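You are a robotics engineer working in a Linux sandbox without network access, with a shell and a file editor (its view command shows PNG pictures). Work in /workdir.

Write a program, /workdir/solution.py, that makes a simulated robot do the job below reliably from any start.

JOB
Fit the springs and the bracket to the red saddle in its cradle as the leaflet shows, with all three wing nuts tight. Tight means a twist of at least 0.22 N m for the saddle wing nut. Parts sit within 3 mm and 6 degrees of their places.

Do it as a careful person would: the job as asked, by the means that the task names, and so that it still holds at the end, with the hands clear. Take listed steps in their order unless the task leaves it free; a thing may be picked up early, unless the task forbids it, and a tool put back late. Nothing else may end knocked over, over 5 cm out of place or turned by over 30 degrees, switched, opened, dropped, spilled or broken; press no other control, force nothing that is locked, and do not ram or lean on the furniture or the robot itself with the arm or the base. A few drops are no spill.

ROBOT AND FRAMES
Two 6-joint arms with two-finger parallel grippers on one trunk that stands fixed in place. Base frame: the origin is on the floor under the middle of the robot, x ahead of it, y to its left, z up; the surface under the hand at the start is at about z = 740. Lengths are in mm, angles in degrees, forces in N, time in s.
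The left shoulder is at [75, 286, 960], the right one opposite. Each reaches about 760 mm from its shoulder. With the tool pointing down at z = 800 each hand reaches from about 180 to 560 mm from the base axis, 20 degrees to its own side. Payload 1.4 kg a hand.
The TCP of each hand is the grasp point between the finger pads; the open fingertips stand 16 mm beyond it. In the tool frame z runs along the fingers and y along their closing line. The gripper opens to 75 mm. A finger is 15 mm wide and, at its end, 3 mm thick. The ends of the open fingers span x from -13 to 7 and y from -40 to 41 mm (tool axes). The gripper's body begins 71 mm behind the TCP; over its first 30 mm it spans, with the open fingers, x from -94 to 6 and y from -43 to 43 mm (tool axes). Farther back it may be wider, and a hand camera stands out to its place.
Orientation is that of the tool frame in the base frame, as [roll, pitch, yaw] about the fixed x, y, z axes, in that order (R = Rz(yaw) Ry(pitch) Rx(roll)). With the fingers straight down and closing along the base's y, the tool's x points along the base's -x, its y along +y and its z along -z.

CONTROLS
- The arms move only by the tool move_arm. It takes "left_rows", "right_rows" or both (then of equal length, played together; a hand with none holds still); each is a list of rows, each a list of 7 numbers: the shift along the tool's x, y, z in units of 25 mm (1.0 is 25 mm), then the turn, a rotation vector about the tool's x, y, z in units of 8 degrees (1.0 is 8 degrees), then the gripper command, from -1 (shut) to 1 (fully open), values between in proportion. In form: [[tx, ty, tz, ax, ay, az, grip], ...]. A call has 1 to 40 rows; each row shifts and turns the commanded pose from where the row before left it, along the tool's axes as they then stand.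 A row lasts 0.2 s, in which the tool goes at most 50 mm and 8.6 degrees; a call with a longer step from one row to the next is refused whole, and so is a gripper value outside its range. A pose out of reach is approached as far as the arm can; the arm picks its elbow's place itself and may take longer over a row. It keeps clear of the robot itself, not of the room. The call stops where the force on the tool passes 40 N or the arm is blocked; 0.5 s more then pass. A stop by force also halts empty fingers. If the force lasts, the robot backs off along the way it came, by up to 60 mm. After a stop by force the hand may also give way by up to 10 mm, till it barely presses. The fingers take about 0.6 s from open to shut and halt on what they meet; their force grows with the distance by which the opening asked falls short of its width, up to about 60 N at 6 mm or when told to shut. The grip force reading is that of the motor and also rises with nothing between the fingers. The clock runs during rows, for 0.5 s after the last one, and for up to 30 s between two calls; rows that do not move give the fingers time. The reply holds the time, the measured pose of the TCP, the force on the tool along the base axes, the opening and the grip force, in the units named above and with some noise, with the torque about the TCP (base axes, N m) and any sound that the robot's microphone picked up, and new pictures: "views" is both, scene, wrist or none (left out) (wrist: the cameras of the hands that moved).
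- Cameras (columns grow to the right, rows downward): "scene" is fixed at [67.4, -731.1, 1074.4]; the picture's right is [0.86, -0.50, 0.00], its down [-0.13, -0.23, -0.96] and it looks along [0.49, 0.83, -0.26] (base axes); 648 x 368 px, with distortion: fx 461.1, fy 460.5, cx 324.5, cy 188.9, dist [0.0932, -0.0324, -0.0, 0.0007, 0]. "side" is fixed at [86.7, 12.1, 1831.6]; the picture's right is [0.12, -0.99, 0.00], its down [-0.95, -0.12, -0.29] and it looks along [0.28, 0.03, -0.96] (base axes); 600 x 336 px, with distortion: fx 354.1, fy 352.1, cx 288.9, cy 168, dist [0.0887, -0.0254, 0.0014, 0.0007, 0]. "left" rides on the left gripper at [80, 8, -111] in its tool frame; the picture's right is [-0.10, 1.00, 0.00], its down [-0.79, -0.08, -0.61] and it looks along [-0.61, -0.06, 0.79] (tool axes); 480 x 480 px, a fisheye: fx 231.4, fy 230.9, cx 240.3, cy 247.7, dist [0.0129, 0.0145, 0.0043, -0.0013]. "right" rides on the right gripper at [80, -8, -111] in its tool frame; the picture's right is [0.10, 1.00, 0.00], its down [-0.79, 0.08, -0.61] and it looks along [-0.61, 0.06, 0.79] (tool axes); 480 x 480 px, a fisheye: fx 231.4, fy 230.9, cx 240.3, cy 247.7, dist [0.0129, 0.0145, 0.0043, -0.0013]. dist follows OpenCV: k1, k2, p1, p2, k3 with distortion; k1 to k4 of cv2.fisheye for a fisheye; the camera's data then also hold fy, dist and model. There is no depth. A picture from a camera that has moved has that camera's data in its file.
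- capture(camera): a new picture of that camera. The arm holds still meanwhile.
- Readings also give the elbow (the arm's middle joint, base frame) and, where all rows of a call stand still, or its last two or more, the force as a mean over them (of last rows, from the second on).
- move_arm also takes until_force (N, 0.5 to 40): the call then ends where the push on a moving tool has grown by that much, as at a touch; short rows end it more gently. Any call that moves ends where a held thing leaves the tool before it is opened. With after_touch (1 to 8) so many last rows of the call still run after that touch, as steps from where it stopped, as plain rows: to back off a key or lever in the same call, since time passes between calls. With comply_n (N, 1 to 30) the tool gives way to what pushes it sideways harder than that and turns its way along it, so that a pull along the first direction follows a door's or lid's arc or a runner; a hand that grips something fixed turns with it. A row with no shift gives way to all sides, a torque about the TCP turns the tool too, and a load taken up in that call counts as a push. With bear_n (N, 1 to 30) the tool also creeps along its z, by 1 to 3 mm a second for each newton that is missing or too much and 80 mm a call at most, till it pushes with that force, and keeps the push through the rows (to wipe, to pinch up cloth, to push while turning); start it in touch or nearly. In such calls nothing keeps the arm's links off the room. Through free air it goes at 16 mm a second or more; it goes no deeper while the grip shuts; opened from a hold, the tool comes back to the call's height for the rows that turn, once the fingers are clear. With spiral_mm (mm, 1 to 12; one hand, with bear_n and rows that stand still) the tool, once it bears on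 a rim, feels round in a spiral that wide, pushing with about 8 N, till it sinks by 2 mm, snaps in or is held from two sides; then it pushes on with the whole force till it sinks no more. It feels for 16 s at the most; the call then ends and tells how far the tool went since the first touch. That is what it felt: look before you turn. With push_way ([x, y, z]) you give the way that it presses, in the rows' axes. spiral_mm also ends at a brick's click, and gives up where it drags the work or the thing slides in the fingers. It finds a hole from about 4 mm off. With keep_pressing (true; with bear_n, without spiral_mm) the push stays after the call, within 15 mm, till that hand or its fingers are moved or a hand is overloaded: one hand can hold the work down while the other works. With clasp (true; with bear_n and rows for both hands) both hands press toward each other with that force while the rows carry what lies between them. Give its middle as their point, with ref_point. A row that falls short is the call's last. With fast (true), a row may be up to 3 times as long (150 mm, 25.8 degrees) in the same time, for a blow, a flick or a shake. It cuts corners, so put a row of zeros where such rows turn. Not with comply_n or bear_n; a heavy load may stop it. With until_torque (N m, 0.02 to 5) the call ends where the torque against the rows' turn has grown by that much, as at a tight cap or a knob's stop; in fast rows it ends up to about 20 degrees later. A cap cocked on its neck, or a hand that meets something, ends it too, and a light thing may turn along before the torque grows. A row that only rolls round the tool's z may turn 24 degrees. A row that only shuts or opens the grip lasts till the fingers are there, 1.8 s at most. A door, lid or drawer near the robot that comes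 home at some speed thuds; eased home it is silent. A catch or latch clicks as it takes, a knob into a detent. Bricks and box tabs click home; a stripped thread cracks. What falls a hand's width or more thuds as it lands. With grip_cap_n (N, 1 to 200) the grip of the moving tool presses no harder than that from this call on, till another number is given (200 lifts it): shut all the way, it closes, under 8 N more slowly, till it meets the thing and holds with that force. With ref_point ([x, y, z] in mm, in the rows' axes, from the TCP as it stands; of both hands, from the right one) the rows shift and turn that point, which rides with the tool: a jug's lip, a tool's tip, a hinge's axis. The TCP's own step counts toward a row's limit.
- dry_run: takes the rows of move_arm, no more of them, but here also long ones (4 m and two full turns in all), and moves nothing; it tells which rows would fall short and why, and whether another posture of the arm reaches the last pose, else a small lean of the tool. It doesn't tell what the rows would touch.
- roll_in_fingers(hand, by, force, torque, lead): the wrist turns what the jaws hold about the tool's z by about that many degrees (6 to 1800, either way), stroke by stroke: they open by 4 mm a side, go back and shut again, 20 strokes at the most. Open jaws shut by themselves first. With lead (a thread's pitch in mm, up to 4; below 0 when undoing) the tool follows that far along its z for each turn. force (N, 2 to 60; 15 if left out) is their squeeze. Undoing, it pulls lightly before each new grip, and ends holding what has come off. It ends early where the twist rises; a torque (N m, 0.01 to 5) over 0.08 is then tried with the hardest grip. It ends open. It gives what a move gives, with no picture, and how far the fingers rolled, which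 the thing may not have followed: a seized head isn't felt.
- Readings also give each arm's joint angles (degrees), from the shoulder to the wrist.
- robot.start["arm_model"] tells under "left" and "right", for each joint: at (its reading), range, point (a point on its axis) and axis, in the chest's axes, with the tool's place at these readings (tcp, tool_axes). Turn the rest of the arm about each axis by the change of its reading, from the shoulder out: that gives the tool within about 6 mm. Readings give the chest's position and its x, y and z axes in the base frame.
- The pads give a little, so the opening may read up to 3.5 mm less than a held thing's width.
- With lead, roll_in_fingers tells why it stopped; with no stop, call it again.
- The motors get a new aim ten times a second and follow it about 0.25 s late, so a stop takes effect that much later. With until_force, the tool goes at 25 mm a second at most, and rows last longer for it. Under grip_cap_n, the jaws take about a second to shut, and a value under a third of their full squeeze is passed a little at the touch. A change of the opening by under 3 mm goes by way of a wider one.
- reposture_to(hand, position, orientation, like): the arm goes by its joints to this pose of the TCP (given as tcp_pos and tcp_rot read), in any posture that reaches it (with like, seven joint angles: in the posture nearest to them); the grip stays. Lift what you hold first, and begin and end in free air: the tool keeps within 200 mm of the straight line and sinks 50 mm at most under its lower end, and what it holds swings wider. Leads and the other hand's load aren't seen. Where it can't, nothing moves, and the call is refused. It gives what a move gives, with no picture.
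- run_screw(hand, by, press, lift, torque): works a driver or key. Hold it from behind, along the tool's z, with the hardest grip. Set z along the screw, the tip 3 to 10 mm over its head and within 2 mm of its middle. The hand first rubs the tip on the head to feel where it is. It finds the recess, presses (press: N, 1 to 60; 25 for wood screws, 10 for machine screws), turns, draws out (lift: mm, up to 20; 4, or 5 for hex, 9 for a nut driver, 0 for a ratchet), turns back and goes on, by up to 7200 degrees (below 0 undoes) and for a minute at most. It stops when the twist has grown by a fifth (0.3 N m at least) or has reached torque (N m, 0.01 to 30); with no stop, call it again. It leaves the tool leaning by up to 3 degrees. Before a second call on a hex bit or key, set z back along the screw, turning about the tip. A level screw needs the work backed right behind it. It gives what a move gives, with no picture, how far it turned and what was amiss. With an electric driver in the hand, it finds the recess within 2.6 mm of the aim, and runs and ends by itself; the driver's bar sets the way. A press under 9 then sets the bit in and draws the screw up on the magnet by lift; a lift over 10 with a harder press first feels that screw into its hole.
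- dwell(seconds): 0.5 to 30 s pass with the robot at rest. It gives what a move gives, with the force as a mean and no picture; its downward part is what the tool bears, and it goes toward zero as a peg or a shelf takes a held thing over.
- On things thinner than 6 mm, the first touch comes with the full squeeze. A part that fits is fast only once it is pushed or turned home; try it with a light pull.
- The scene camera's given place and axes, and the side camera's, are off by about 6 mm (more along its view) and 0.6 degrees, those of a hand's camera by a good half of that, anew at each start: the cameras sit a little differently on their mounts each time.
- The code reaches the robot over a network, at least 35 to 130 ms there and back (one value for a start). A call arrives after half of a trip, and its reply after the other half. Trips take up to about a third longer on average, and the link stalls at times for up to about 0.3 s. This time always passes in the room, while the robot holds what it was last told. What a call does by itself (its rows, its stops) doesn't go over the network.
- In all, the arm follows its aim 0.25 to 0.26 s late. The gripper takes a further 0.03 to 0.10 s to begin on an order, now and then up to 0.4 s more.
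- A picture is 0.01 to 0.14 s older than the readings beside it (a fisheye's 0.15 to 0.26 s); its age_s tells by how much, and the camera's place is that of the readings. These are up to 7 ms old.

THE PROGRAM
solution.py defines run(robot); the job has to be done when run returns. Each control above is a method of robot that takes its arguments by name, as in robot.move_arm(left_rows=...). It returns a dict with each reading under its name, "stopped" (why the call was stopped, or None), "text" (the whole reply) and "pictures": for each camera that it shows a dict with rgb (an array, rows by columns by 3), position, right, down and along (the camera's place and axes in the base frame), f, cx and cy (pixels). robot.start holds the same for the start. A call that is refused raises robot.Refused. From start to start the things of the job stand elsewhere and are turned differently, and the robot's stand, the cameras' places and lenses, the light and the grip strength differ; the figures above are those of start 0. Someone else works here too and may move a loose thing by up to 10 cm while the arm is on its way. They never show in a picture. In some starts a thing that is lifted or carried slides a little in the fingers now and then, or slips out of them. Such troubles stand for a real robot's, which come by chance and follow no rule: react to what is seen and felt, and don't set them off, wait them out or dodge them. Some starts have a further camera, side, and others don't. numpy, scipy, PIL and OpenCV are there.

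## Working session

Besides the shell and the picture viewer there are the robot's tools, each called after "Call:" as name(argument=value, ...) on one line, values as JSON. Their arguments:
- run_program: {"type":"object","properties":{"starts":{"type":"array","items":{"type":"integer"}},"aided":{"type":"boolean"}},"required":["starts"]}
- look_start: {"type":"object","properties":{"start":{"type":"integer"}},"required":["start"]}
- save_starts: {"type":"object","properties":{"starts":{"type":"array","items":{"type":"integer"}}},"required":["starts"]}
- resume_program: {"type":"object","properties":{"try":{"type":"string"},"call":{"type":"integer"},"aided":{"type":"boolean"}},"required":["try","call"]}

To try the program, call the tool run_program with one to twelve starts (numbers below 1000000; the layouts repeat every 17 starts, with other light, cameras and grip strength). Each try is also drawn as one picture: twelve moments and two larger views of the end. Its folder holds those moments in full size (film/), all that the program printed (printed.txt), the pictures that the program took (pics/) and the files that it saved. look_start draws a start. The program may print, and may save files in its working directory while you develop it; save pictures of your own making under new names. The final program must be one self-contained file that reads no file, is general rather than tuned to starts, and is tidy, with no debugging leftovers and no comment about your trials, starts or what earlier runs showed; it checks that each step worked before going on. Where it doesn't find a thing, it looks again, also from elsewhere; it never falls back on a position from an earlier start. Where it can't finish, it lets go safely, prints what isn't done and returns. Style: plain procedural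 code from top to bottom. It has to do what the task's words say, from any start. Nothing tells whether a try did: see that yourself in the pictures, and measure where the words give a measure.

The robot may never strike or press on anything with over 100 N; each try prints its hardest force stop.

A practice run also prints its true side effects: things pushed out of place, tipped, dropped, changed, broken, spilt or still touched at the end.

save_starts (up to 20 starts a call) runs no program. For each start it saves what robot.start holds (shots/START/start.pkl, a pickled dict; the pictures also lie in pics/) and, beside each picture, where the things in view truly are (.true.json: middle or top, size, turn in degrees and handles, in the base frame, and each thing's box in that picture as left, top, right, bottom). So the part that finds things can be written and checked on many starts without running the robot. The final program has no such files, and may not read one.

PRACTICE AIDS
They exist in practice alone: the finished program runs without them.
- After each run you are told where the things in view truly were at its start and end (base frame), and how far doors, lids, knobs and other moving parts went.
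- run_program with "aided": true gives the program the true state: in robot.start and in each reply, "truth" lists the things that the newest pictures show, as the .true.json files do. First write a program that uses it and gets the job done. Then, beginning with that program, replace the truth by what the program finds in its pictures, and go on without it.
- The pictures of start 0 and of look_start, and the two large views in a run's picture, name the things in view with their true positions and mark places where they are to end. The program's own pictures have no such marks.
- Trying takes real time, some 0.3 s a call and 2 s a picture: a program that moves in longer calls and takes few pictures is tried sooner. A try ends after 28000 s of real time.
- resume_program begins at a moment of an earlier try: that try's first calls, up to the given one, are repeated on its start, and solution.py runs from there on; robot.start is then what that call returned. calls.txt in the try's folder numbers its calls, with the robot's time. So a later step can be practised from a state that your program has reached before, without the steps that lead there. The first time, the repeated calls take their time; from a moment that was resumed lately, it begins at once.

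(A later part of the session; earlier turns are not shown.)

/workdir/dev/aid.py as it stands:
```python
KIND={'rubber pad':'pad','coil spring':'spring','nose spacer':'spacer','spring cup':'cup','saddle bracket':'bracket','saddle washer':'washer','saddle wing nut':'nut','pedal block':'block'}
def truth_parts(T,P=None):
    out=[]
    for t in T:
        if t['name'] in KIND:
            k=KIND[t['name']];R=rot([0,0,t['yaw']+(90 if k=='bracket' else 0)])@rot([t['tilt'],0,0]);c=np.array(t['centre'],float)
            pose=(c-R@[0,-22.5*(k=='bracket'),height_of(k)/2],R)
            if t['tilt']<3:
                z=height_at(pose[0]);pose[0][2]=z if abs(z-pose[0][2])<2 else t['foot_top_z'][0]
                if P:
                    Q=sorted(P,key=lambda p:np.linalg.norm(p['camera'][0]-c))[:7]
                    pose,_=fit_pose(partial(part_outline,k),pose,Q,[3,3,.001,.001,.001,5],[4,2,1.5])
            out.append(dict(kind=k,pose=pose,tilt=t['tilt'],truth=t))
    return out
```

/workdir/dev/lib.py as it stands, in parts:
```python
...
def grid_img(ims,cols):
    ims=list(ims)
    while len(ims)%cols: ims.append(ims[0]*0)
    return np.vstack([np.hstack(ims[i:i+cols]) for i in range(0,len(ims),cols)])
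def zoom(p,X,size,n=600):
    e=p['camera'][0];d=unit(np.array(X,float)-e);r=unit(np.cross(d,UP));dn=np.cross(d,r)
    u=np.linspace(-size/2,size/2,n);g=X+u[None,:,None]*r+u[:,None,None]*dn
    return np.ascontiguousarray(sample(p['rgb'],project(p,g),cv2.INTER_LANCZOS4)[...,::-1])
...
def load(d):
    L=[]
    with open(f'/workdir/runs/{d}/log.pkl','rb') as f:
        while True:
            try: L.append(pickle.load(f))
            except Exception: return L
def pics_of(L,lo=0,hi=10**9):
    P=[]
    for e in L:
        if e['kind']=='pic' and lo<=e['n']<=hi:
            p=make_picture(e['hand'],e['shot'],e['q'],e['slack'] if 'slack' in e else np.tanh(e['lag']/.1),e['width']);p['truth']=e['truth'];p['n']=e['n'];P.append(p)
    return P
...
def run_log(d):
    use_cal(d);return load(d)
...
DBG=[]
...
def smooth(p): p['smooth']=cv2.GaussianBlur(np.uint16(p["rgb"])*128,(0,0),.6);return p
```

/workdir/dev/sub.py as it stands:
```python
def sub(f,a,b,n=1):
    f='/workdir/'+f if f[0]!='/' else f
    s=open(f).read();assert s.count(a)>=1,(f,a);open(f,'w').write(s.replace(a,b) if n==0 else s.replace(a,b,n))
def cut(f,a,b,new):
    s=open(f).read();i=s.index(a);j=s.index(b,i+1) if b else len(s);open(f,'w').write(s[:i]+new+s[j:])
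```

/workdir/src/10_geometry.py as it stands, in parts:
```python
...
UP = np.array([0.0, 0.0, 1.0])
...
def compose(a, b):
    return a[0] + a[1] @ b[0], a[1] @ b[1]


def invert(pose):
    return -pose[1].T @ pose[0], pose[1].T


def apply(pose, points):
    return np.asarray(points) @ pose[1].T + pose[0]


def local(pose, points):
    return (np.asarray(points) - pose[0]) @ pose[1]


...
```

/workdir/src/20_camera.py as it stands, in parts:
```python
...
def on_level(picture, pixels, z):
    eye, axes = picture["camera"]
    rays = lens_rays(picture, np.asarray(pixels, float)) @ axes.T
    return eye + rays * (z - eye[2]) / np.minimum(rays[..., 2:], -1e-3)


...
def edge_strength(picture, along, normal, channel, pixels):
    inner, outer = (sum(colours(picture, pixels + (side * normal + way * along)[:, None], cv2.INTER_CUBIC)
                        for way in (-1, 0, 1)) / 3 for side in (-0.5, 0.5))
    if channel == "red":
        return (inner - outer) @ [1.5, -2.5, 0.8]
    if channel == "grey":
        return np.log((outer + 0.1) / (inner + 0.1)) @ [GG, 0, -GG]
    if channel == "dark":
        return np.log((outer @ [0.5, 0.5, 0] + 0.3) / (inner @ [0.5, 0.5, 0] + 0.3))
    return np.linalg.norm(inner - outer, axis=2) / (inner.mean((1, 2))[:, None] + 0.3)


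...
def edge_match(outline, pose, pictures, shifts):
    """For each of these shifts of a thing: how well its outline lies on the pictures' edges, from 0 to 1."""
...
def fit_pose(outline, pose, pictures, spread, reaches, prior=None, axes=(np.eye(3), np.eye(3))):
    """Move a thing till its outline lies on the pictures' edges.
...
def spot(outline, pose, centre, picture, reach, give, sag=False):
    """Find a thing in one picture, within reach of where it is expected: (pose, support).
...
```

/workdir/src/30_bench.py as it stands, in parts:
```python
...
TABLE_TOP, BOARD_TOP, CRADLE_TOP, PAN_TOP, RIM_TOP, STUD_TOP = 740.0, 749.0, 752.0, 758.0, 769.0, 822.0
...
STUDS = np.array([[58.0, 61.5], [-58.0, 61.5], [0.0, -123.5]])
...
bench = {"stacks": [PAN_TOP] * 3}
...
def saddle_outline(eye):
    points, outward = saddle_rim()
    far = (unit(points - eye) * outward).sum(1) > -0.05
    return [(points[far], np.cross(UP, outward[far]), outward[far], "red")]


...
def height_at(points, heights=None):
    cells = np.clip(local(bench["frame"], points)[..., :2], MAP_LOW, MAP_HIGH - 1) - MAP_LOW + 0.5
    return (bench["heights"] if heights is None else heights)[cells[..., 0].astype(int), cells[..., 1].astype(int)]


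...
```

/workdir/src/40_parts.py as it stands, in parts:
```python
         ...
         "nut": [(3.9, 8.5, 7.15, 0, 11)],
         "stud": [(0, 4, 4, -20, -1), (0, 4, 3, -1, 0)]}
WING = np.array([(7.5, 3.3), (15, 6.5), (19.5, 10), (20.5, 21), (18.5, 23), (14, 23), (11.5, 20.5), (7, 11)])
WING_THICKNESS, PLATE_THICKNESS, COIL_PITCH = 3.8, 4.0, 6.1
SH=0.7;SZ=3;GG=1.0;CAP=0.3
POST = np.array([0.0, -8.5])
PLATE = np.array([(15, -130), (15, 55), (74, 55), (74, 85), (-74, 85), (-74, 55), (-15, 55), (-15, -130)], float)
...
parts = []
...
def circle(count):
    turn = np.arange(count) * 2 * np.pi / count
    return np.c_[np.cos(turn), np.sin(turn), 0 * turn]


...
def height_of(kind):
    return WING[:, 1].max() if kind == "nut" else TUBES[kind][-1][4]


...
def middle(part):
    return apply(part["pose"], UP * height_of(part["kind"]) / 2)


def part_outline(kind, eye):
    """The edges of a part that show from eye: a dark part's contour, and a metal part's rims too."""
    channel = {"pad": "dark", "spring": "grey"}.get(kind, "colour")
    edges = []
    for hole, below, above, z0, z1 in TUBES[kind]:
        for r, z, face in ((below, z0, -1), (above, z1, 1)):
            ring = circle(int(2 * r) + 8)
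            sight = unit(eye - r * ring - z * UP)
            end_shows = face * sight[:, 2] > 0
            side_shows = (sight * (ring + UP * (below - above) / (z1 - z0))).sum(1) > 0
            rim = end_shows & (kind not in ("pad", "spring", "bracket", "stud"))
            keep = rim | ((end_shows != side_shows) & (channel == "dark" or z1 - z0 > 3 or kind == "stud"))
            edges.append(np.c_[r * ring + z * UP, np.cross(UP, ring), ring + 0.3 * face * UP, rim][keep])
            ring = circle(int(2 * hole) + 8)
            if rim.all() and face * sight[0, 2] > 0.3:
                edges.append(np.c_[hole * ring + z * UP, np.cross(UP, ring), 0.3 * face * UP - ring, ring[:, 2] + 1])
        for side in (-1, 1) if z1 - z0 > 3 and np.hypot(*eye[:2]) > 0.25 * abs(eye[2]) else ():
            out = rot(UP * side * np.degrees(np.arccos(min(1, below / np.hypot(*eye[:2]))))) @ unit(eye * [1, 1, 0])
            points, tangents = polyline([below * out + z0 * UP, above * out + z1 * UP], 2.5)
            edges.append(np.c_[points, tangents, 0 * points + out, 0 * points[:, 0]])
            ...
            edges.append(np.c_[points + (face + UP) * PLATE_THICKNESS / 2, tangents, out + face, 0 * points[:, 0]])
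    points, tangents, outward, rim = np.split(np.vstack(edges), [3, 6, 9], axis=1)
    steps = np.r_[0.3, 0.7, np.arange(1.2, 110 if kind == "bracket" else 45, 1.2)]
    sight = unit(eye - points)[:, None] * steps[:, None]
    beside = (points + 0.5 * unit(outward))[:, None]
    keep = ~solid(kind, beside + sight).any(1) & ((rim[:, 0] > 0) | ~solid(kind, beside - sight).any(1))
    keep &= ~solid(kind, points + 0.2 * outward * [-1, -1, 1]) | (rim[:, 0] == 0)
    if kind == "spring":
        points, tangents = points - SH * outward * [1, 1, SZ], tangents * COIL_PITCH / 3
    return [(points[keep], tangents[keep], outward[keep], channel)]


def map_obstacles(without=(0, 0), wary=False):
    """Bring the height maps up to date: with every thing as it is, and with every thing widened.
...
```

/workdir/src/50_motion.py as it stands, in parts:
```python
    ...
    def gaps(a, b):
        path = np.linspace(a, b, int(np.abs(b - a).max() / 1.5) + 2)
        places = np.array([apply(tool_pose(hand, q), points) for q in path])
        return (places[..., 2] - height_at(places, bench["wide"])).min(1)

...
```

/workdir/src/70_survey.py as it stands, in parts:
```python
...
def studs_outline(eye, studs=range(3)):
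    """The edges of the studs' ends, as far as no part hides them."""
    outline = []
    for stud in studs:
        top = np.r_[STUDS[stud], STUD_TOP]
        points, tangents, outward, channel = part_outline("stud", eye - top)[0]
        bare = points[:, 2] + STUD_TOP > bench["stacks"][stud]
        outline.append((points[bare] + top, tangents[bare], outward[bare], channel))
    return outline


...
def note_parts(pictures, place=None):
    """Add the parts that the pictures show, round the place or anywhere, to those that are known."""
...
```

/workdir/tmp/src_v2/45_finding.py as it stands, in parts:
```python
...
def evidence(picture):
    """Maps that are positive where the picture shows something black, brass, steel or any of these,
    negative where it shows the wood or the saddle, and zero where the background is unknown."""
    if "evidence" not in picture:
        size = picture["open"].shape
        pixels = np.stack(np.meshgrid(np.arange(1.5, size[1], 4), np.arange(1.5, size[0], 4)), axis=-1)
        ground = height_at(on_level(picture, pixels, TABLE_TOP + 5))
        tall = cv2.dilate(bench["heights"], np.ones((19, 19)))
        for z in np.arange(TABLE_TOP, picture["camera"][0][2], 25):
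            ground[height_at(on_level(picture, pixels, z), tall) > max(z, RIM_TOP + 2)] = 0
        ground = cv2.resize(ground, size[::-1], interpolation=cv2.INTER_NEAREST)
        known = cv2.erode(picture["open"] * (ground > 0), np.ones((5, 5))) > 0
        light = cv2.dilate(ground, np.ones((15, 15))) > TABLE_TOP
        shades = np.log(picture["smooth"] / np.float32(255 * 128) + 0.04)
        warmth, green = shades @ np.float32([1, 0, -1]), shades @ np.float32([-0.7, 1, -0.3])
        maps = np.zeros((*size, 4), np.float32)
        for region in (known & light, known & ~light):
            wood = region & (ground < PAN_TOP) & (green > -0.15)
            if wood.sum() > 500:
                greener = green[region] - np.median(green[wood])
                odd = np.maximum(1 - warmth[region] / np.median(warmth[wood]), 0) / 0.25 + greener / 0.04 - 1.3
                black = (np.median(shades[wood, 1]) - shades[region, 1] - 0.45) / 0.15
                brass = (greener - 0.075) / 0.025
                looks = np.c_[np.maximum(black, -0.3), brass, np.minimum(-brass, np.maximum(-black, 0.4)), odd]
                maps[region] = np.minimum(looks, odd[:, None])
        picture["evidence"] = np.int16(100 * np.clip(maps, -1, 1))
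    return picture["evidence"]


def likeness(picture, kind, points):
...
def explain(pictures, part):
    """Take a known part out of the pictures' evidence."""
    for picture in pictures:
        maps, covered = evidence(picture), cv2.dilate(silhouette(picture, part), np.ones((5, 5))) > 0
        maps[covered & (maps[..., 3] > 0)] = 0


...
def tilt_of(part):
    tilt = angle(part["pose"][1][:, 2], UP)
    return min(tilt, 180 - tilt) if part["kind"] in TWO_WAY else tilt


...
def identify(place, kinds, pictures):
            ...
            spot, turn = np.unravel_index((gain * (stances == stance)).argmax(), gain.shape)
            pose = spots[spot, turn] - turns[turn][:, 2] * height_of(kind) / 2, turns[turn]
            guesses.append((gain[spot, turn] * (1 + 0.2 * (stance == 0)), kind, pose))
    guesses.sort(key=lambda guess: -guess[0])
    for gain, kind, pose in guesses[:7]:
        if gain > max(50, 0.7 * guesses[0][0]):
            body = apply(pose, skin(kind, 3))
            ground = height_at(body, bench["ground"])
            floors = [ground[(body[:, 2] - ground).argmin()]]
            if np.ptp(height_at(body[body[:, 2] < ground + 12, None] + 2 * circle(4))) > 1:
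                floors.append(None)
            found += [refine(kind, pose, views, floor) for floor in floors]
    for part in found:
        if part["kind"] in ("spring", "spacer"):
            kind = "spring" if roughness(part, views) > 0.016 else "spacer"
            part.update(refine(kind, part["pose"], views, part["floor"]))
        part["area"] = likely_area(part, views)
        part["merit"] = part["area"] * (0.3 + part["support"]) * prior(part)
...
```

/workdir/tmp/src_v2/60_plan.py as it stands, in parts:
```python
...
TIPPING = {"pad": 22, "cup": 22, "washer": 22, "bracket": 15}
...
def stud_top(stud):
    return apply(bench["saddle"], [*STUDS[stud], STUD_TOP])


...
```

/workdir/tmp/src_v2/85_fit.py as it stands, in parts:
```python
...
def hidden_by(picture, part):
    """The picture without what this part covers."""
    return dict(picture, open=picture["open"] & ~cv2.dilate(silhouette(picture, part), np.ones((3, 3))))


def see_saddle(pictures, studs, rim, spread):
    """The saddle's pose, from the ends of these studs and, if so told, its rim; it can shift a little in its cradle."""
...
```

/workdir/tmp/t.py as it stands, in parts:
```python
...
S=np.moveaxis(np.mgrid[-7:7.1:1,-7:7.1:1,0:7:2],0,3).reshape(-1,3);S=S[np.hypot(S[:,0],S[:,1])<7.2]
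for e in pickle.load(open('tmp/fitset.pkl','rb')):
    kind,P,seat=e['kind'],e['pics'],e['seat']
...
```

View /workdir/tmp/a.png

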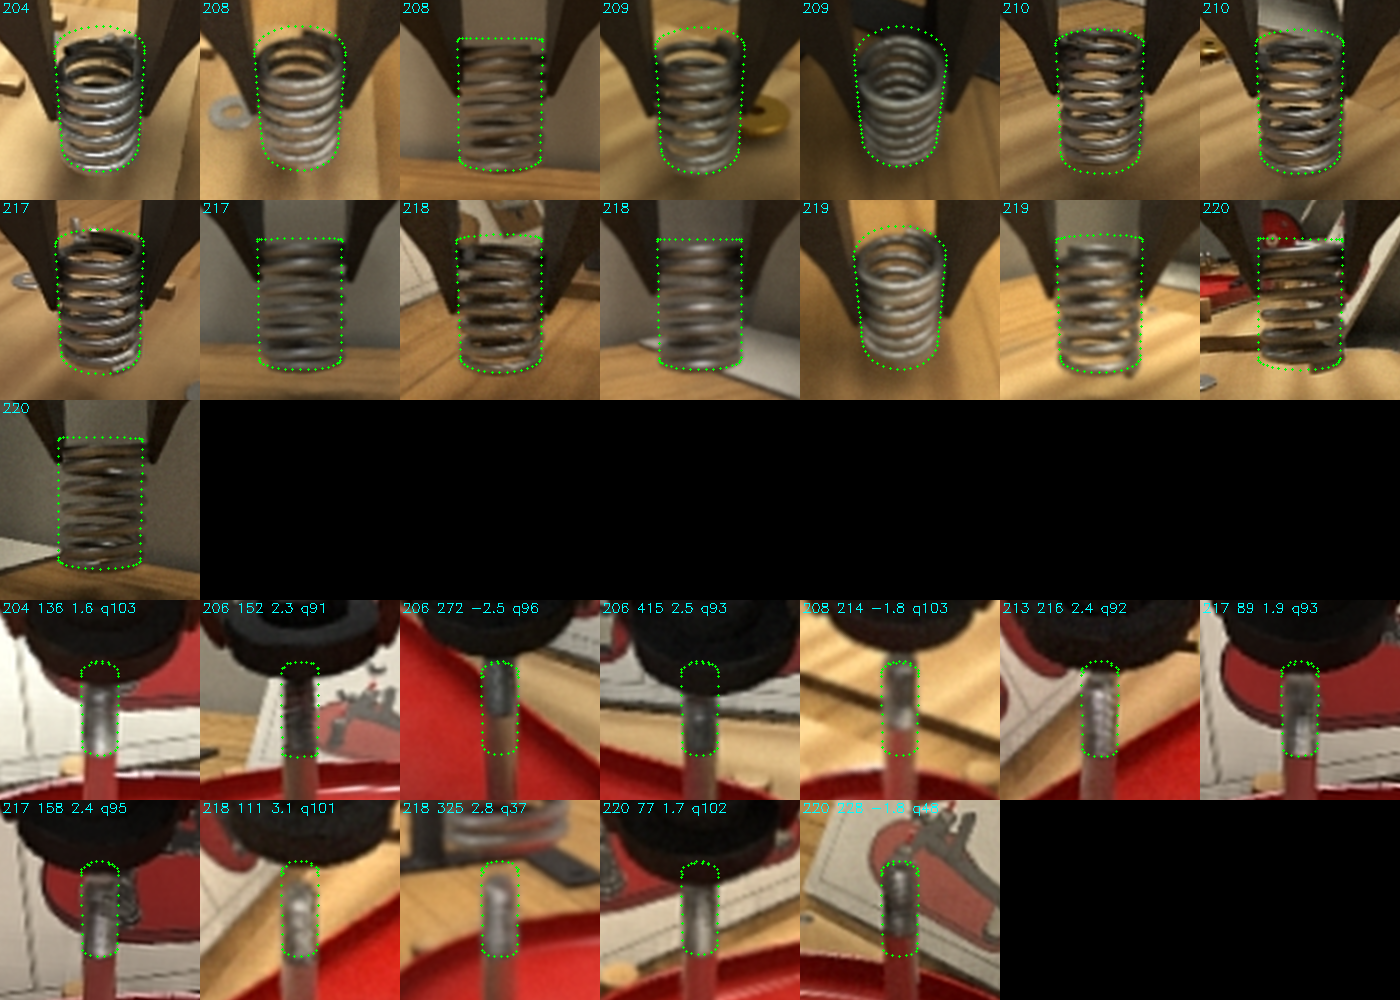

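```bash
cd /workdir && export OMP_NUM_THREADS=1 OPENBLAS_NUM_THREADS=1 && cat > tmp/e.py <<'EOF'
import sys;sys.path.insert(0,'dev')
from sub import sub,cut
sub('src/70_survey.py','bare = points[:, 2] + STUD_TOP > bench["stacks"][stud]','bare = points[:, 2] > max(bench["stacks"][stud] - STUD_TOP, -25)')
sub('src/40_parts.py','[(0, 4, 4, -20, -1)','[(0, 4, 4, -26, -1)')
EOF
python tmp/e.py; cat > tmp/t3.py <<'EOF'
import sys;sys.path.insert(0,'dev')
exec(open('dev/lib.py').read())
exec(' '.join(sys.argv[1:]))
E={};Ls=[];K=[]
for c in pickle.load(open('tmp/takeset.pkl','rb')):
    if len(c['held'])<2 or c['kind'] in('bracket','nut') or not('ok' in c and 'in' in c) or 't91' in c['ok'] or 't180' in c['ok'] or 'z768' in c['ok']: continue
    k=c['kind'];a,b=c['held'][:2];l=c['loose'];mid=height_of(k)/2*UP;out=partial(part_outline,k)
    for p in (a,b,l): smooth(p)
    pose=(np.r_[apply(c['shut'],[0,0,12])[:2],(c['middle']-mid)[2]],np.eye(3));H={}
    for _ in range(3): pose,s0=spot(out,(np.r_[pose[0][:2],(c['middle']-mid)[2]],np.eye(3)),mid,l,8,[1e-3]*3)
    h=compose(invert(c['shut']),pose);h[0][1]-=apply(h,mid)[1];H['loose']=h
    H['held']=compose(invert(a['tool']),spot(out,compose(a['tool'],h),mid,a,8,[1e-3]*3,True)[0])
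    up=c['shut'][1][2];A=np.c_[np.cross(up,[0,1,0]),[0,1,0],up]
    bench.update(stacks=c['stacks']);top=np.r_[STUDS[c['stud']],STUD_TOP];b=hidden_by(b,dict(kind=k,pose=compose(b['tool'],H['held'])))
    S={'rest':c['rest']};full=lambda e:saddle_outline(e)+studs_outline(e)
    S['stud']=spot(lambda e:studs_outline(e,[c['stud']]),c['rest'],top,b,5,[1e-3]*3)[0]
    for nm,sp in (('all',[1,1,.5,1e-3,1e-3,.3]),('all2',[.5,.5,.5,1e-3,1e-3,.15]),('all3',[3,3,3,1e-3,1e-3,1])): S[nm],su=fit_pose(full,c['rest'],[b],sp,[6,4,2,1.5])
    S['both']=fit_pose(lambda e:studs_outline(e,[c['stud']]),S['all'],[b],[.3,.3,.1,1e-3,1e-3,1e-3],[2,1.5])[0]
    T=c['in'][0 if k in TIPPING else -1];Ls.append(c['lean']);K.append(k)
    for hn,h in H.items():
        for sn,s in S.items(): E.setdefault(hn+' '+sn,[]).append((((apply(T,h[0])-apply(s,top))*[1,1,0])@T[1]@A)[:2])
for n,e in E.items(): e=np.array(e);f=np.polyfit(Ls,e[:,0],1);print(n,e.mean(0),e.std(0),np.abs(e).max(0),f,(e[:,0]-np.polyval(f,Ls)).std().round(2))
print(' '.join('%s%.0f:%.1f'%(k[:3],l,e[0]) for k,l,e in sorted(zip(K,Ls,E['held both']),key=lambda t:t[:2])))
EOF
python tmp/t3.py
```

```text
loose rest [ 1.07 -0.34] [1.65 1.04] [5.02 2.61] [-0.06  2.05] 1.43
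loose stud [ 0.4  -0.19] [1.9 0.8] [5.23 2.22] [-0.04  1.17] 1.79
loose all [ 1.19 -0.15] [1.51 0.73] [5.25 1.7 ] [-0.03  1.64] 1.47
loose all2 [ 1.14 -0.21] [1.59 0.75] [5.28 1.68] [-0.04  1.83] 1.48
loose all3 [ 1.22 -0.15] [1.55 0.73] [5.29 1.77] [-0.01  1.42] 1.54
loose both [ 1.12 -0.14] [1.48 0.71] [5.22 1.61] [-0.02  1.54] 1.44
held rest [ 0.71 -0.04] [1.74 1.06] [3.64 2.55] [-0.06  1.8 ] 1.48
held stud [0.05 0.1 ] [1.82 0.87] [4.76 2.26] [-0.05  0.92] 1.67
held all [0.84 0.14] [1.37 0.8 ] [3.48 2.27] [-0.03  1.4 ] 1.29
held all2 [0.78 0.09] [1.49 0.83] [3.65 2.37] [-0.05  1.58] 1.33
held all3 [0.86 0.15] [1.43 0.79] [3.52 2.07] [-0.02  1.17] 1.4
held both [0.76 0.15] [1.36 0.78] [3.46 2.31] [-0.03  1.3 ] 1.29
cup5:2.2 cup5:1.6 cup12:0.0 cup22:0.0 cup22:-0.9 pad5:1.7 pad5:1.7 pad5:-0.8 pad5:-0.2 pad5:3.0 pad5:1.9 pad5:-0.3 pad5:1.0 pad8:-0.2 pad10:2.6 pad12:0.3 pad12:1.9 pad12:-0.1 pad12:1.0 pad15:-0.1 pad20:-1.2 pad22:0.6 pad28:0.7 pad30:1.2 pad45:0.7 pad45:1.1 spa15:-0.5 spa25:-0.6 spr10:1.2 spr18:-1.3 spr32:1.6 spr35:-2.9 spr52:1.7 spr58:-2.0 was0:3.5 was5:1.5 was5:0.8 was5:1.6 was5:2.3 was10:2.6 was32:2.4 was32:0.9
```

```bash
cd /workdir && export OMP_NUM_THREADS=1 OPENBLAS_NUM_THREADS=1 && cat > tmp/t4.py <<'EOF'
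import sys;sys.path.insert(0,'dev')
exec(open('dev/lib.py').read())
C=[c for c in pickle.load(open('tmp/takeset.pkl','rb')) if len(c['held'])>1 and c['kind']=='spring']
F=[e for e in pickle.load(open('tmp/fitset.pkl','rb')) if e['kind']=='spring' and e['n']!=530 and 't9' not in e['true']]
for c in C: [smooth(p) for p in c['held'][:2]+[c['loose']]]
for e in F:
    bench.update(stacks=e['stacks'],rest=e['rest'],saddle=e['rest'])
    for p in e['pics']: s=see_saddle([smooth(p)],range(3),True,[1,1,.5,1e-3,1e-3,.3]);p['camera']=compose(compose(e['rest'],invert(s)),p['camera'])
S=np.moveaxis(np.mgrid[-7:7.1:1,-7:7.1:1,0:7:2],0,3).reshape(-1,3);r=np.hypot(S[:,0],S[:,1]);S=S[(r<7.2)&(np.abs(S[:,2]-r)<2.5)];r=np.hypot(S[:,0],S[:,1])
for chans in (['grey'],['colour'],['grey','colour']):
 for SH,SZ in ((.7,3),(.7,7),(1.1,3),(1.1,5),(1.5,2)):
  out=lambda e:[(*part_outline('spring',e)[0][:3],ch) for ch in chans];mid=20*UP;D=[];M=[]
  for c in C:
    a,b=c['held'][:2];pose=(np.r_[apply(c['shut'],[0,0,12])[:2],(c['middle']-mid)[2]],np.eye(3));pose=(c['middle']-mid,np.eye(3))
    h=compose(invert(c['shut']),pose);h[0][1]-=apply(h,mid)[1]
    R=[spot(out,compose(p['tool'],h),mid,p,8,[1e-3]*3,True) for p in (a,b)];v=[local(p['tool'],x[0][0])-h[0] for p,x in zip((a,b),R)];D.append([np.array([.84,0,.54])@x for x in v]+[v[0][1],v[1][1],R[0][1],R[1][1]])
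  for e in F: m=edge_match(out,e['seat'],e['pics'],S);M.append(('z766' in e['true'],m[r<1.6].max()-m[r>3].max()))
  D=np.array(D);print(chans,SH,SZ,'change rms %.2f mean %.2f side rms %.2f sup %.2f min %.2f'%(np.sqrt(((D[:,0]-D[:,1])**2).mean()),(D[:,0]-D[:,1]).mean(),np.sqrt((D[:,2:4]**2).mean()),D[:,4:].mean(),D[:,4:].min()),np.sort([m for ok,m in M if ok])[:3],np.sort([m for ok,m in M if not ok])[-3:],flush=True)
EOF
python tmp/t4.py
```

```text
['grey'] 0.7 3 change rms 1.92 mean 0.12 side rms 0.97 sup 0.35 min 0.17 [-0.03 -0.01 -0.  ] [-0.21 -0.12 -0.12]
['grey'] 0.7 7 change rms 2.69 mean -0.10 side rms 0.96 sup 0.36 min 0.17 [0.   0.05 0.05] [-0.2  -0.17 -0.13]
['grey'] 1.1 3 change rms 2.67 mean 1.10 side rms 0.98 sup 0.32 min 0.14 [0.01 0.03 0.03] [-0.19 -0.14 -0.12]
['grey'] 1.1 5 change rms 2.33 mean -0.07 side rms 0.86 sup 0.34 min 0.19 [-0.    0.06  0.06] [-0.19 -0.17 -0.15]
['grey'] 1.5 2 change rms 2.13 mean 0.97 side rms 1.04 sup 0.30 min 0.14 [0.01 0.01 0.02] [-0.16 -0.13 -0.12]
['colour'] 0.7 3 change rms 3.77 mean -2.30 side rms 0.47 sup 0.50 min 0.32 [-0.01  0.06  0.08] [-0.12 -0.07 -0.06]
['colour'] 0.7 7 change rms 2.65 mean -0.92 side rms 0.43 sup 0.54 min 0.36 [-0.04  0.09  0.1 ] [-0.17 -0.08 -0.03]
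['colour'] 1.1 3 change rms 2.78 mean -1.47 side rms 0.57 sup 0.51 min 0.34 [-0.01  0.07  0.07] [-0.13 -0.1  -0.02]
['colour'] 1.1 5 change rms 1.95 mean -1.51 side rms 0.45 sup 0.57 min 0.36 [-0.03  0.08  0.09] [-0.13 -0.11 -0.04]
['colour'] 1.5 2 change rms 2.25 mean -0.89 side rms 0.78 sup 0.44 min 0.33 [-0.02  0.03  0.04] [-0.12 -0.1  -0.02]
['grey', 'colour'] 0.7 3 change rms 3.22 mean -0.99 side rms 0.40 sup 0.37 min 0.19 [-0.02  0.05  0.06] [-0.15 -0.13 -0.07]
['grey', 'colour'] 0.7 7 change rms 1.84 mean -0.11 side rms 0.41 sup 0.38 min 0.20 [-0.    0.09  0.1 ] [-0.19 -0.14 -0.07]
['grey', 'colour'] 1.1 3 change rms 2.04 mean -0.16 side rms 0.51 sup 0.34 min 0.17 [0.01 0.06 0.06] [-0.16 -0.14 -0.07]
['grey', 'colour'] 1.1 5 change rms 1.51 mean 0.11 side rms 0.52 sup 0.40 min 0.27 [-0.    0.07  0.09] [-0.17 -0.15 -0.09]
['grey', 'colour'] 1.5 2 change rms 2.35 mean -0.34 side rms 0.67 sup 0.31 min 0.17 [0.02 0.03 0.06] [-0.14 -0.14 -0.07]
```

```bash
cd /workdir && export OMP_NUM_THREADS=1 OPENBLAS_NUM_THREADS=1 && cat > tmp/e.py <<'EOF'
import sys;sys.path.insert(0,'dev')
from sub import sub,cut
f='src/40_parts.py'
sub(f,'\nSH=0.7;SZ=3;GG=1.0;CAP=0.3','')
sub(f,'''        points, tangents = points - SH * outward * [1, 1, SZ], tangents * COIL_PITCH / 3
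    return [(points[keep], tangents[keep], outward[keep], channel)]''','''        points, tangents = points - outward * [1, 1, 5.3], tangents * COIL_PITCH / 3
    channels = {"pad": ["dark"], "spring": ["grey", "colour"]}.get(kind, ["colour"])
    return [(points[keep], tangents[keep], outward[keep], channel) for channel in channels]''')
sub(f,'    channel = {"pad": "dark", "spring": "grey"}.get(kind, "colour")\n','')
sub(f,'(channel == "dark" or z1 - z0 > 3 or kind == "stud")','(z1 - z0 > 3 or kind in ("pad", "stud"))')
sub(f,"a dark part's contour, and a metal part's rims too","its contour, and the rims of a smooth, bright one")
f='src/20_camera.py'
sub(f,'[GG, 0, -GG]','[1, 0, -1]');sub(f,'/ CAP','/ 0.3')
sub('src/45_finding.py','''            floors = [ground[(body[:, 2] - ground).argmin()]]
            if np.ptp(height_at(body[body[:, 2] < ground + 12, None] + 2 * circle(4))) > 1:''','''            gaps = body[:, 2] - ground
            floors = [ground[gaps.argmin()]]
            if np.ptp(height_at(body[gaps < gaps.min() + 12, None] + 2 * circle(4))) > 1:''')
EOF
python tmp/e.py; (python dev/t_find.py 0 > tmp/o0 2>&1 & python dev/t_find.py 1 > tmp/o1 2>&1; wait); cat tmp/o0 tmp/o1 | cut -c1-170; for r in 208 209 219; do python dev/seg.py 013_start$r 150 2000 'LOOK|SEARCH|NOT FIT' 60 | tail -n 8; done
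```

```text
== 006_start17 15.9 s spr:0.042 spr:0.059 spa:0.009 min support 0.48
== 006_start24 18.6 s spr:0.048 spr:0.060 spa:0.006 min support 0.36
== 004_start22 15.9 s spr:0.066 spr:0.123 spa:0.007 min support 0.50
== 007_start35 16.5 s spa:0.004 spr:0.117 spr:0.091 min support 0.51
== 007_start37 19.3 s spr:0.272 spa:0.010 spr:0.070 min support 0.44
  nut[609, 410, 751] t0 g53 s0.26 FALSE | 
== 007_start40 17.5 s spr:0.091 spr:0.026 spa:0.007 min support 0.53
== 007_start43 16.0 s spa:0.008 spr:0.066 spr:0.036 min support 0.45
  MISSED spring cup [536.0, -65.0, 749.0]
== 007_start47 15.2 s spr:0.099 spa:0.008 spr:0.065 min support 0.51
== 007_start49 14.0 s spr:0.076 spa:0.005 spr:0.039 min support 0.46
== 006_start18 16.0 s spa:0.005 spr:0.083 spr:0.127 min support 0.47
== 006_start27 33.3 s spr:0.069 spr:0.101 spa:0.007 min support 0.52
  MISSED rubber pad [269.0, -220.0, 746.0]
== 004_start29 16.3 s spa:0.008 spr:0.014 spr:0.035 min support 0.41
== 007_start36 16.2 s spa:0.005 spr:0.083 spr:0.022 min support 0.50
== 007_start38 15.3 s spr:0.063 spr:0.054 spa:0.006 min support 0.50
== 007_start42 15.0 s spr:0.063 spa:0.005 spr:0.044 min support 0.54
== 007_start45 14.6 s spr:0.126 spa:0.006 spr:0.200 min support 0.47
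== 007_start48 14.6 s spr:0.033 spr:0.026 spa:0.010 min support 0.41
== 007_start50 14.2 s spr:0.035 spr:0.073 spa:0.005 min support 0.51
  bracket[454, 434, 777] t0 g0 s0.70 FALSE | 
  MISSED saddle bracket [388.0, 459.0, 777.0]
190 LOOK [470 101 764]
282 LOOK [729 -196 760]
305 LOOK [714 -197 938]
343 NOT FITTED spring 1 [-3.8 -3.1 4.7] tilt .86 sup .46 TRUE [0
358 LOOK [409 251 834]
368 SEARCH spring
415 SEARCH spring
462 SEARCH spring
393 NOT FITTED spring 1 [-3.5 -3.9 5.3] tilt 1.4 sup .20 TRUE [-
405 LOOK [408 252 822]
415 SEARCH spring
462 LOOK [507 -213 770]
471 SEARCH spring
517 LOOK [508 -213 770]
527 SEARCH spring
571 LOOK [507 -212 770]
434 NOT FITTED spring 1 [1.1 -3.7 5.0] tilt 2.8 sup .45 TRUE [3,
468 NOT FITTED spring 1 [-3.5 -3.0 4.9] tilt .95 sup .49 TRUE [2
499 NOT FITTED spring 1 [5.7 -.51 5.2] tilt 1.2 sup .35 TRUE [2,
530 NOT FITTED spring 1 [-.9 -.07 -.18] tilt 2.4 sup .16 TRUE [1
541 LOOK [405 255 822]
550 SEARCH spring
594 SEARCH spring
641 SEARCH spring
```

```bash
cd /workdir && export OMP_NUM_THREADS=1 OPENBLAS_NUM_THREADS=1 && cat > tmp/v3.py <<'EOF'
import sys;sys.path.insert(0,'dev')
exec(open('dev/lib.py').read());exec(open('dev/aid.py').read())
ims=[]
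for r,lo,hi,kind in ((208,358,368,'spring'),(209,405,415,'spring'),(219,541,550,'spring'),(208,190,201,'pad'),(218,438,502,'cup'),(218,749,754,'nut')):
    L=run_log('013_start%d'%r);P=pics_of(L,lo,hi);st=[e for e in L if e['kind']=='state' and e['n']<=lo][-1];parts[:]=st['parts'];bench['stacks']=st['bench']['stacks'];map_obstacles()
    T=[t for p in P for t in p['truth'] if KIND.get(t['name'])==kind and t['tilt']>7];X=np.array(T[0]['centre'],float) if T else stud_top(1)-50*UP
    print(r,T[:1],local(bench['frame'],X));DBG.clear();n=len(parts);note_parts(P,X);print('  ',[(p['kind'],middle(p).round(),round(tilt_of(p)),round(p['support'],2)) for p in parts[n:]],[(k['kind'],round(k['area']),round(k['support'],2)) for pl,k in DBG if 'area' in k and np.linalg.norm(pl-X)<30])
    for p in sorted(P,key=lambda p:np.linalg.norm(p['camera'][0]-X))[:4]:
        ims.append(zoom(p,X,110,190));e=evidence(p)[...,3];ims.append(zoom(dict(p,rgb=np.uint8(np.dstack([e,e,e])+128)),X,110,190))
    while len(ims)%8: ims.append(ims[0]*0)
cv2.imwrite('tmp/a.png',grid_img(ims,8))
EOF
rm -f tmp/a.png; python tmp/v3.py
```

```text
208 [{'name': 'coil spring', 'centre': [550.0, 248.0, 785.0], 'size': [28.0, 28.0, 40.0], 'yaw': 76.0, 'tilt': 91, 'foot_top_z': [767.0, 802.0]}] [ 82.34  57.6  785.  ]
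   [] []
209 [{'name': 'coil spring', 'centre': [401.0, 207.0, 772.0], 'size': [28.0, 28.0, 40.0], 'yaw': 6.0, 'tilt': 90, 'foot_top_z': [754.0, 789.0]}] [-66.98  17.62 772.  ]
   [('nut', array([396., 208., 777.]), 93, np.float64(0.28))] [('spring', -224, np.float64(0.23)), ('spring', -132, np.float64(0.29)), ('nut', 101, np.float64(0.28)), ('nut', 140, np.float64(0.28)), ('spring', -311, np.float64(0.12)), ('nut', 97, np.float64(0.28)), ('spring', -342, np.float64(0.15)), ('spring', -329, np.float64(0.17))]
219 [{'name': 'coil spring', 'centre': [431.0, 139.0, 772.0], 'size': [28.0, 28.0, 40.0], 'yaw': -76.0, 'tilt': 90, 'foot_top_z': [757.0, 787.0]}] [-34.07 -51.83 772.  ]
   [('nut', array([371., 180., 760.]), 110, np.float64(0.18))] []
208 [] [-57.99  62.13 772.  ]
   [] []
218 [{'name': 'spring cup', 'centre': [457.0, 332.0, 763.0], 'size': [31.0, 31.0, 10.0], 'yaw': -126.0, 'tilt': 180, 'foot_top_z': [758.0, 768.0]}] [ 40.26  91.97 763.  ]
   [] []
218 [{'name': 'saddle wing nut', 'centre': [414.0, 48.0, 753.0], 'size': [41.0, 17.0, 23.0], 'yaw': -51.0, 'tilt': 17, 'foot_top_z': [736.0, 770.0]}] [  -2.74 -192.03  753.  ]
   [] []
```

View /workdir/tmp/a.png

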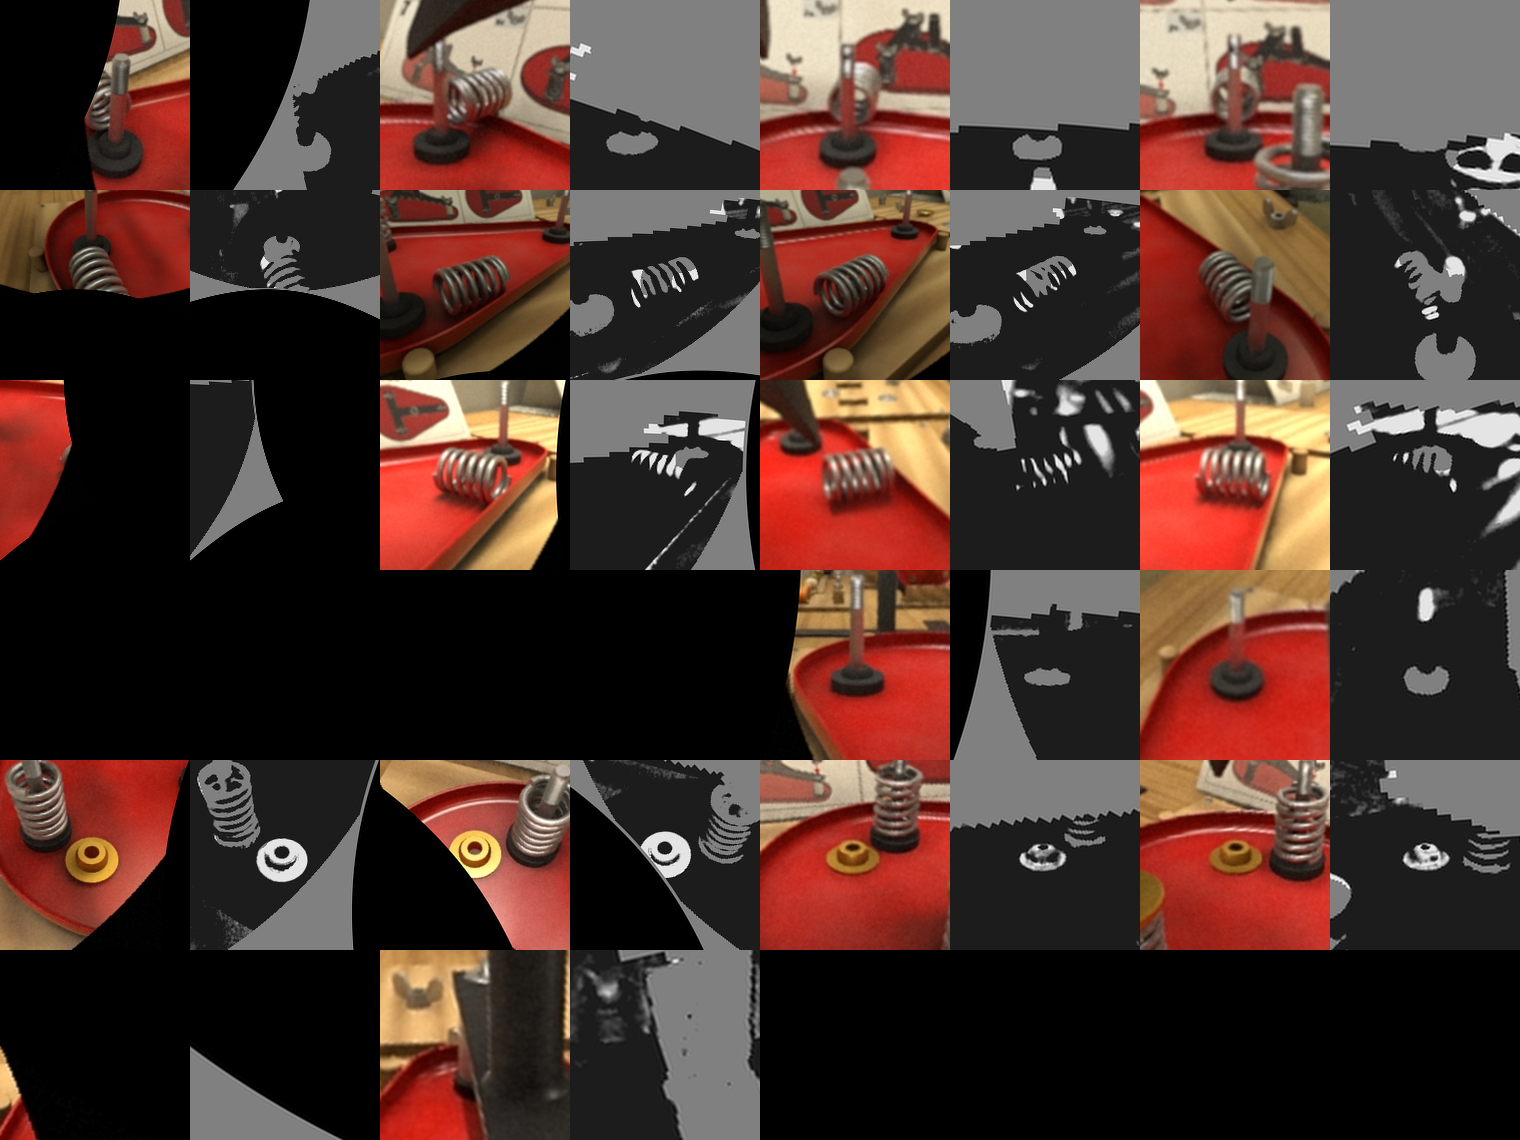

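```bash
cd /workdir && export OMP_NUM_THREADS=1 OPENBLAS_NUM_THREADS=1 && cat > tmp/e.py <<'EOF'
import sys;sys.path.insert(0,'dev')
from sub import sub,cut
f='src/45_finding.py'
sub(f,'''        ground = cv2.resize(ground, size[::-1], interpolation=cv2.INTER_NEAREST)
''','''        ground = cv2.resize(ground, size[::-1], interpolation=cv2.INTER_NEAREST)
        pan = cv2.resize(np.float32(height_at(on_level(picture, pixels, RIM_TOP)) == PAN_TOP), size[::-1]) > 0.9
''')
sub(f,'''                black = (np.median''','''                odd = np.where(pan[region], np.maximum(odd, green[region] / 0.1 + 2.7), odd)
                black = (np.median''')
sub(f,'''        picture["evidence"] = np.int16(100 * np.clip(maps, -1, 1))
''','''        picture["evidence"] = np.int16(100 * np.clip(maps, -1, 1))
        for stud in range(3):
            explain([picture], {"kind": "stud", "pose": (stud_top(stud), np.eye(3))})
''')
sub('src/40_parts.py','[(0, 4, 4, -26, -1)','[(0, 4, 4, PAN_TOP - STUD_TOP, -1)')
sub('tmp/v3.py',"n=len(parts);note_parts(P,X)","n=0;parts[:]=[p for p in parts if 'stud' in p or p['kind']=='bracket'];note_parts(P,X)")
sub('tmp/v3.py',"for p in parts[n:]]","for p in parts if 'stud' not in p and p['kind']!='bracket']")
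sub('tmp/v3.py',"(208,190,201,'pad'),(218,438,502,'cup'),(218,749,754,'nut')","(218,438,443,'cup')")
EOF
python tmp/e.py; echo "np.set_printoptions(legacy='1.25')" >> dev/lib.py; rm -f tmp/a.png; python tmp/v3.py | cut -c1-400; python dev/seg.py 013_start219 0 330 'RAKE|landed.*\]$|raked|STOPPED|PLAN|TEXT|PUT' 170 | grep -v trim | head -50
```

```text
208 [{'name': 'coil spring', 'centre': [550.0, 248.0, 785.0], 'size': [28.0, 28.0, 40.0], 'yaw': 76.0, 'tilt': 91, 'foot_top_z': [767.0, 802.0]}] [ 82.34  57.6  785.  ]
   [] []
209 [{'name': 'coil spring', 'centre': [401.0, 207.0, 772.0], 'size': [28.0, 28.0, 40.0], 'yaw': 6.0, 'tilt': 90, 'foot_top_z': [754.0, 789.0]}] [-66.98  17.62 772.  ]
   [('spring', array([403., 207., 772.]), 88, 0.37)] [('spring', 263, 0.25), ('spring', 253, 0.37), ('spring', 2, 0.14), ('spring', -20, 0.13), ('nut', 184, 0.31), ('nut', 142, 0.3)]
219 [{'name': 'coil spring', 'centre': [431.0, 139.0, 772.0], 'size': [28.0, 28.0, 40.0], 'yaw': -76.0, 'tilt': 90, 'foot_top_z': [757.0, 787.0]}] [-34.07 -51.83 772.  ]
   [('nut', array([433., 123., 770.]), 0, 0.36), ('spring', array([455.,  44., 791.]), 47, 0.21)] [('spring', -90, 0.27), ('spring', -19, 0.31), ('spring', -151, 0.24), ('nut', 18, 0.31), ('nut', 145, 0.36), ('nut', 112, 0.33), ('spring', -173, 0.21), ('nut', 166, 0.35)]
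218 [{'name': 'spring cup', 'centre': [457.0, 332.0, 763.0], 'size': [31.0, 31.0, 10.0], 'yaw': -126.0, 'tilt': 180, 'foot_top_z': [758.0, 768.0]}] [ 40.26  91.97 763.  ]
   [('cup', array([459., 333., 763.]), 180, 0.79)] [('cup', 278, 0.23), ('cup', 324, 0.79), ('cup', 326, 0.77), ('cup', 252, 0.28)]
64 PLAN pad 0 [327 -57 756] tilt .00 left grip 11.2 lean 5.0 w 32 True 16.1
76 PLAN pad 0 [524 -77 756] tilt .00 left grip 9.2 lean 30.0 w 32 True 13.0
87 PUT ON pad 0 3.6 [-.11 31.2 100 23.0 25.8 50]
115 PLAN pad 1 [326 -57 753] tilt 178 left grip 9.1 lean 55 w 32 False -17.6
116 TEXT left hand out of reach, approached as far as the arm can: row 17 (row 17: the arm would meet the robot's body; short by 3.0 mm and .0 degrees)
117 TEXT left hand out of reach, approached as far as the arm can: row 2 (row 2: the arm would meet the robot's body; short by 13.0 mm and .0 degrees)
118 TEXT right hand out of reach, approached as far as the arm can: row 15 (row 15: the arm would meet the other arm; short by 19.0 mm and 3.0 degrees)
120 TEXT left hand out of reach, approached as far as the arm can: row 1 (row 1: the arm would meet the other arm; short by 13.0 mm and .0 degrees)
123 TEXT left hand out of reach, approached as far as the arm can: row 1 (row 1: the arm would meet the robot's body; short by 12.0 mm and .0 degrees)
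124 TEXT right hand out of reach, approached as far as the arm can: row 18 (row 18: the arm would meet the other arm; short by 3.0 mm and 6.0 degrees)
125 TEXT left hand out of reach, approached as far as the arm can: row 1 (row 1: the arm would meet the other arm; short by 12.0 mm and .0 degrees)
126 TEXT right hand out of reach, approached as far as the arm can: row 2 (row 2: the arm would meet the other arm; short by 5.0 mm and 3.0 degrees)
126 PLAN pad 1 [732 -231 746] tilt .00
126 RAKE pad [732 -231 746] [13.8 87 25.3 30.4 47 102] [10.8 -10.4 4.1]
127 TEXT left hand out of reach, approached as far as the arm can: row 2 (row 2: the arm would meet the other arm; short by 8.0 mm and 1.0 degrees)
128 TEXT right hand out of reach, approached as far as the arm can: row 7 (row 7: the arm would meet the other arm; short by 4.0 mm and 2.0 degrees)
129 TEXT left hand out of reach, approached as far as the arm can: row 1 (row 1: the arm would meet the other arm; short by 12.0 mm and .0 degrees)
132 TEXT left hand out of reach, approached as far as the arm can: row 1 (row 1: the arm would meet the robot's body; short by 12.0 mm and .0 degrees)
135 TEXT left hand out of reach, approached as far as the arm can: row 1 (row 1: the arm would meet the robot's body; short by 9.0 mm and .0 degrees)
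138 TEXT left hand out of reach, approached as far as the arm can: row 1 (row 1: the arm would meet the robot's body; short by 12.0 mm and .0 degrees)
140 PLAN pad 1 [730 -234 746] tilt .00
140 RAKE pad [730 -234 746] [13.6 86 29.0 28.5 47 102] [10.7 -10.5 4.1]
149 landed [-78 -23.6 -11.1] [-16.1 4.5 16.6]
150 raked [-81 -16.1 -12.1] [3.9 -3.9 5.0]
153 TEXT right hand out of reach, approached as far as the arm can: row 1 (row 1: joint 6 at its end (1 is at the shoulder); short by 12.0 mm and 1.0 degrees)
162 PLAN pad 1 [732 -231 746] tilt .00
162 RAKE pad [732 -231 746] [9.8 80 36.2 15.1 13.8 -6.0] [9.0 -.64 8.1]
168 landed [.97 -.43 1.5] [-3.7 -.7 .2]
169 raked [-60 2.8 -11.5] [3.0 .1 -1.5]
182 PLAN pad 1 [723 -232 746] tilt .00
182 RAKE pad [723 -232 746] [14.1 78 46 5.3 26.0 -27.9] [8.7 -2.2 8.3]
186 landed [.69 -.08 -.88] [-1.5 -.9 1.1]
187 raked [-57 12.0 -12.3] [1.8 -.3 .1]
240 PLAN pad 1 [327 -57 756] tilt .00 left grip 11.2 lean 5.0 w 32 True 16.8
252 PUT ON pad 1 5.5 [-2.1 22.2 111 42 -1.4 -78]
277 PLAN pad 2 [721 -229 746] tilt .00 right grip 2.3 lean 48 w 32 True 4.6
290 PUT ON pad 2 1.8 [44 36.9 103 -10.0 5.8 2.7]
300 STOPPED stopped in row 11 (right hand): the force on the tool passed its limit at 40 N (the readings are from after the stop); the commanded pose is now the measured one
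302 STOPPED stopped in row 4 (right hand): the force on the tool passed its limit at 45 N (the readings are from after the stop); the commanded pose is now the measured one
304 STOPPED stopped in row 3 (right hand): the force on the tool passed its limit at 42 N (the readings are from after the stop); the commanded pose is now the measured one
315 STOPPED stopped in row 11 (right hand): the force on the tool passed its limit at 41 N (the readings are from after the stop); the commanded pose is now the measured one
317 STOPPED stopped in row 4 (right hand): the force on the tool passed its limit at 46 N (the readings are from after the stop); the commanded pose is now the measured one
319 STOPPED stopped in row 3 (right hand): the force on the tool passed its limit at 48 N (the readings are from after the stop); the commanded pose is now the measured one
```

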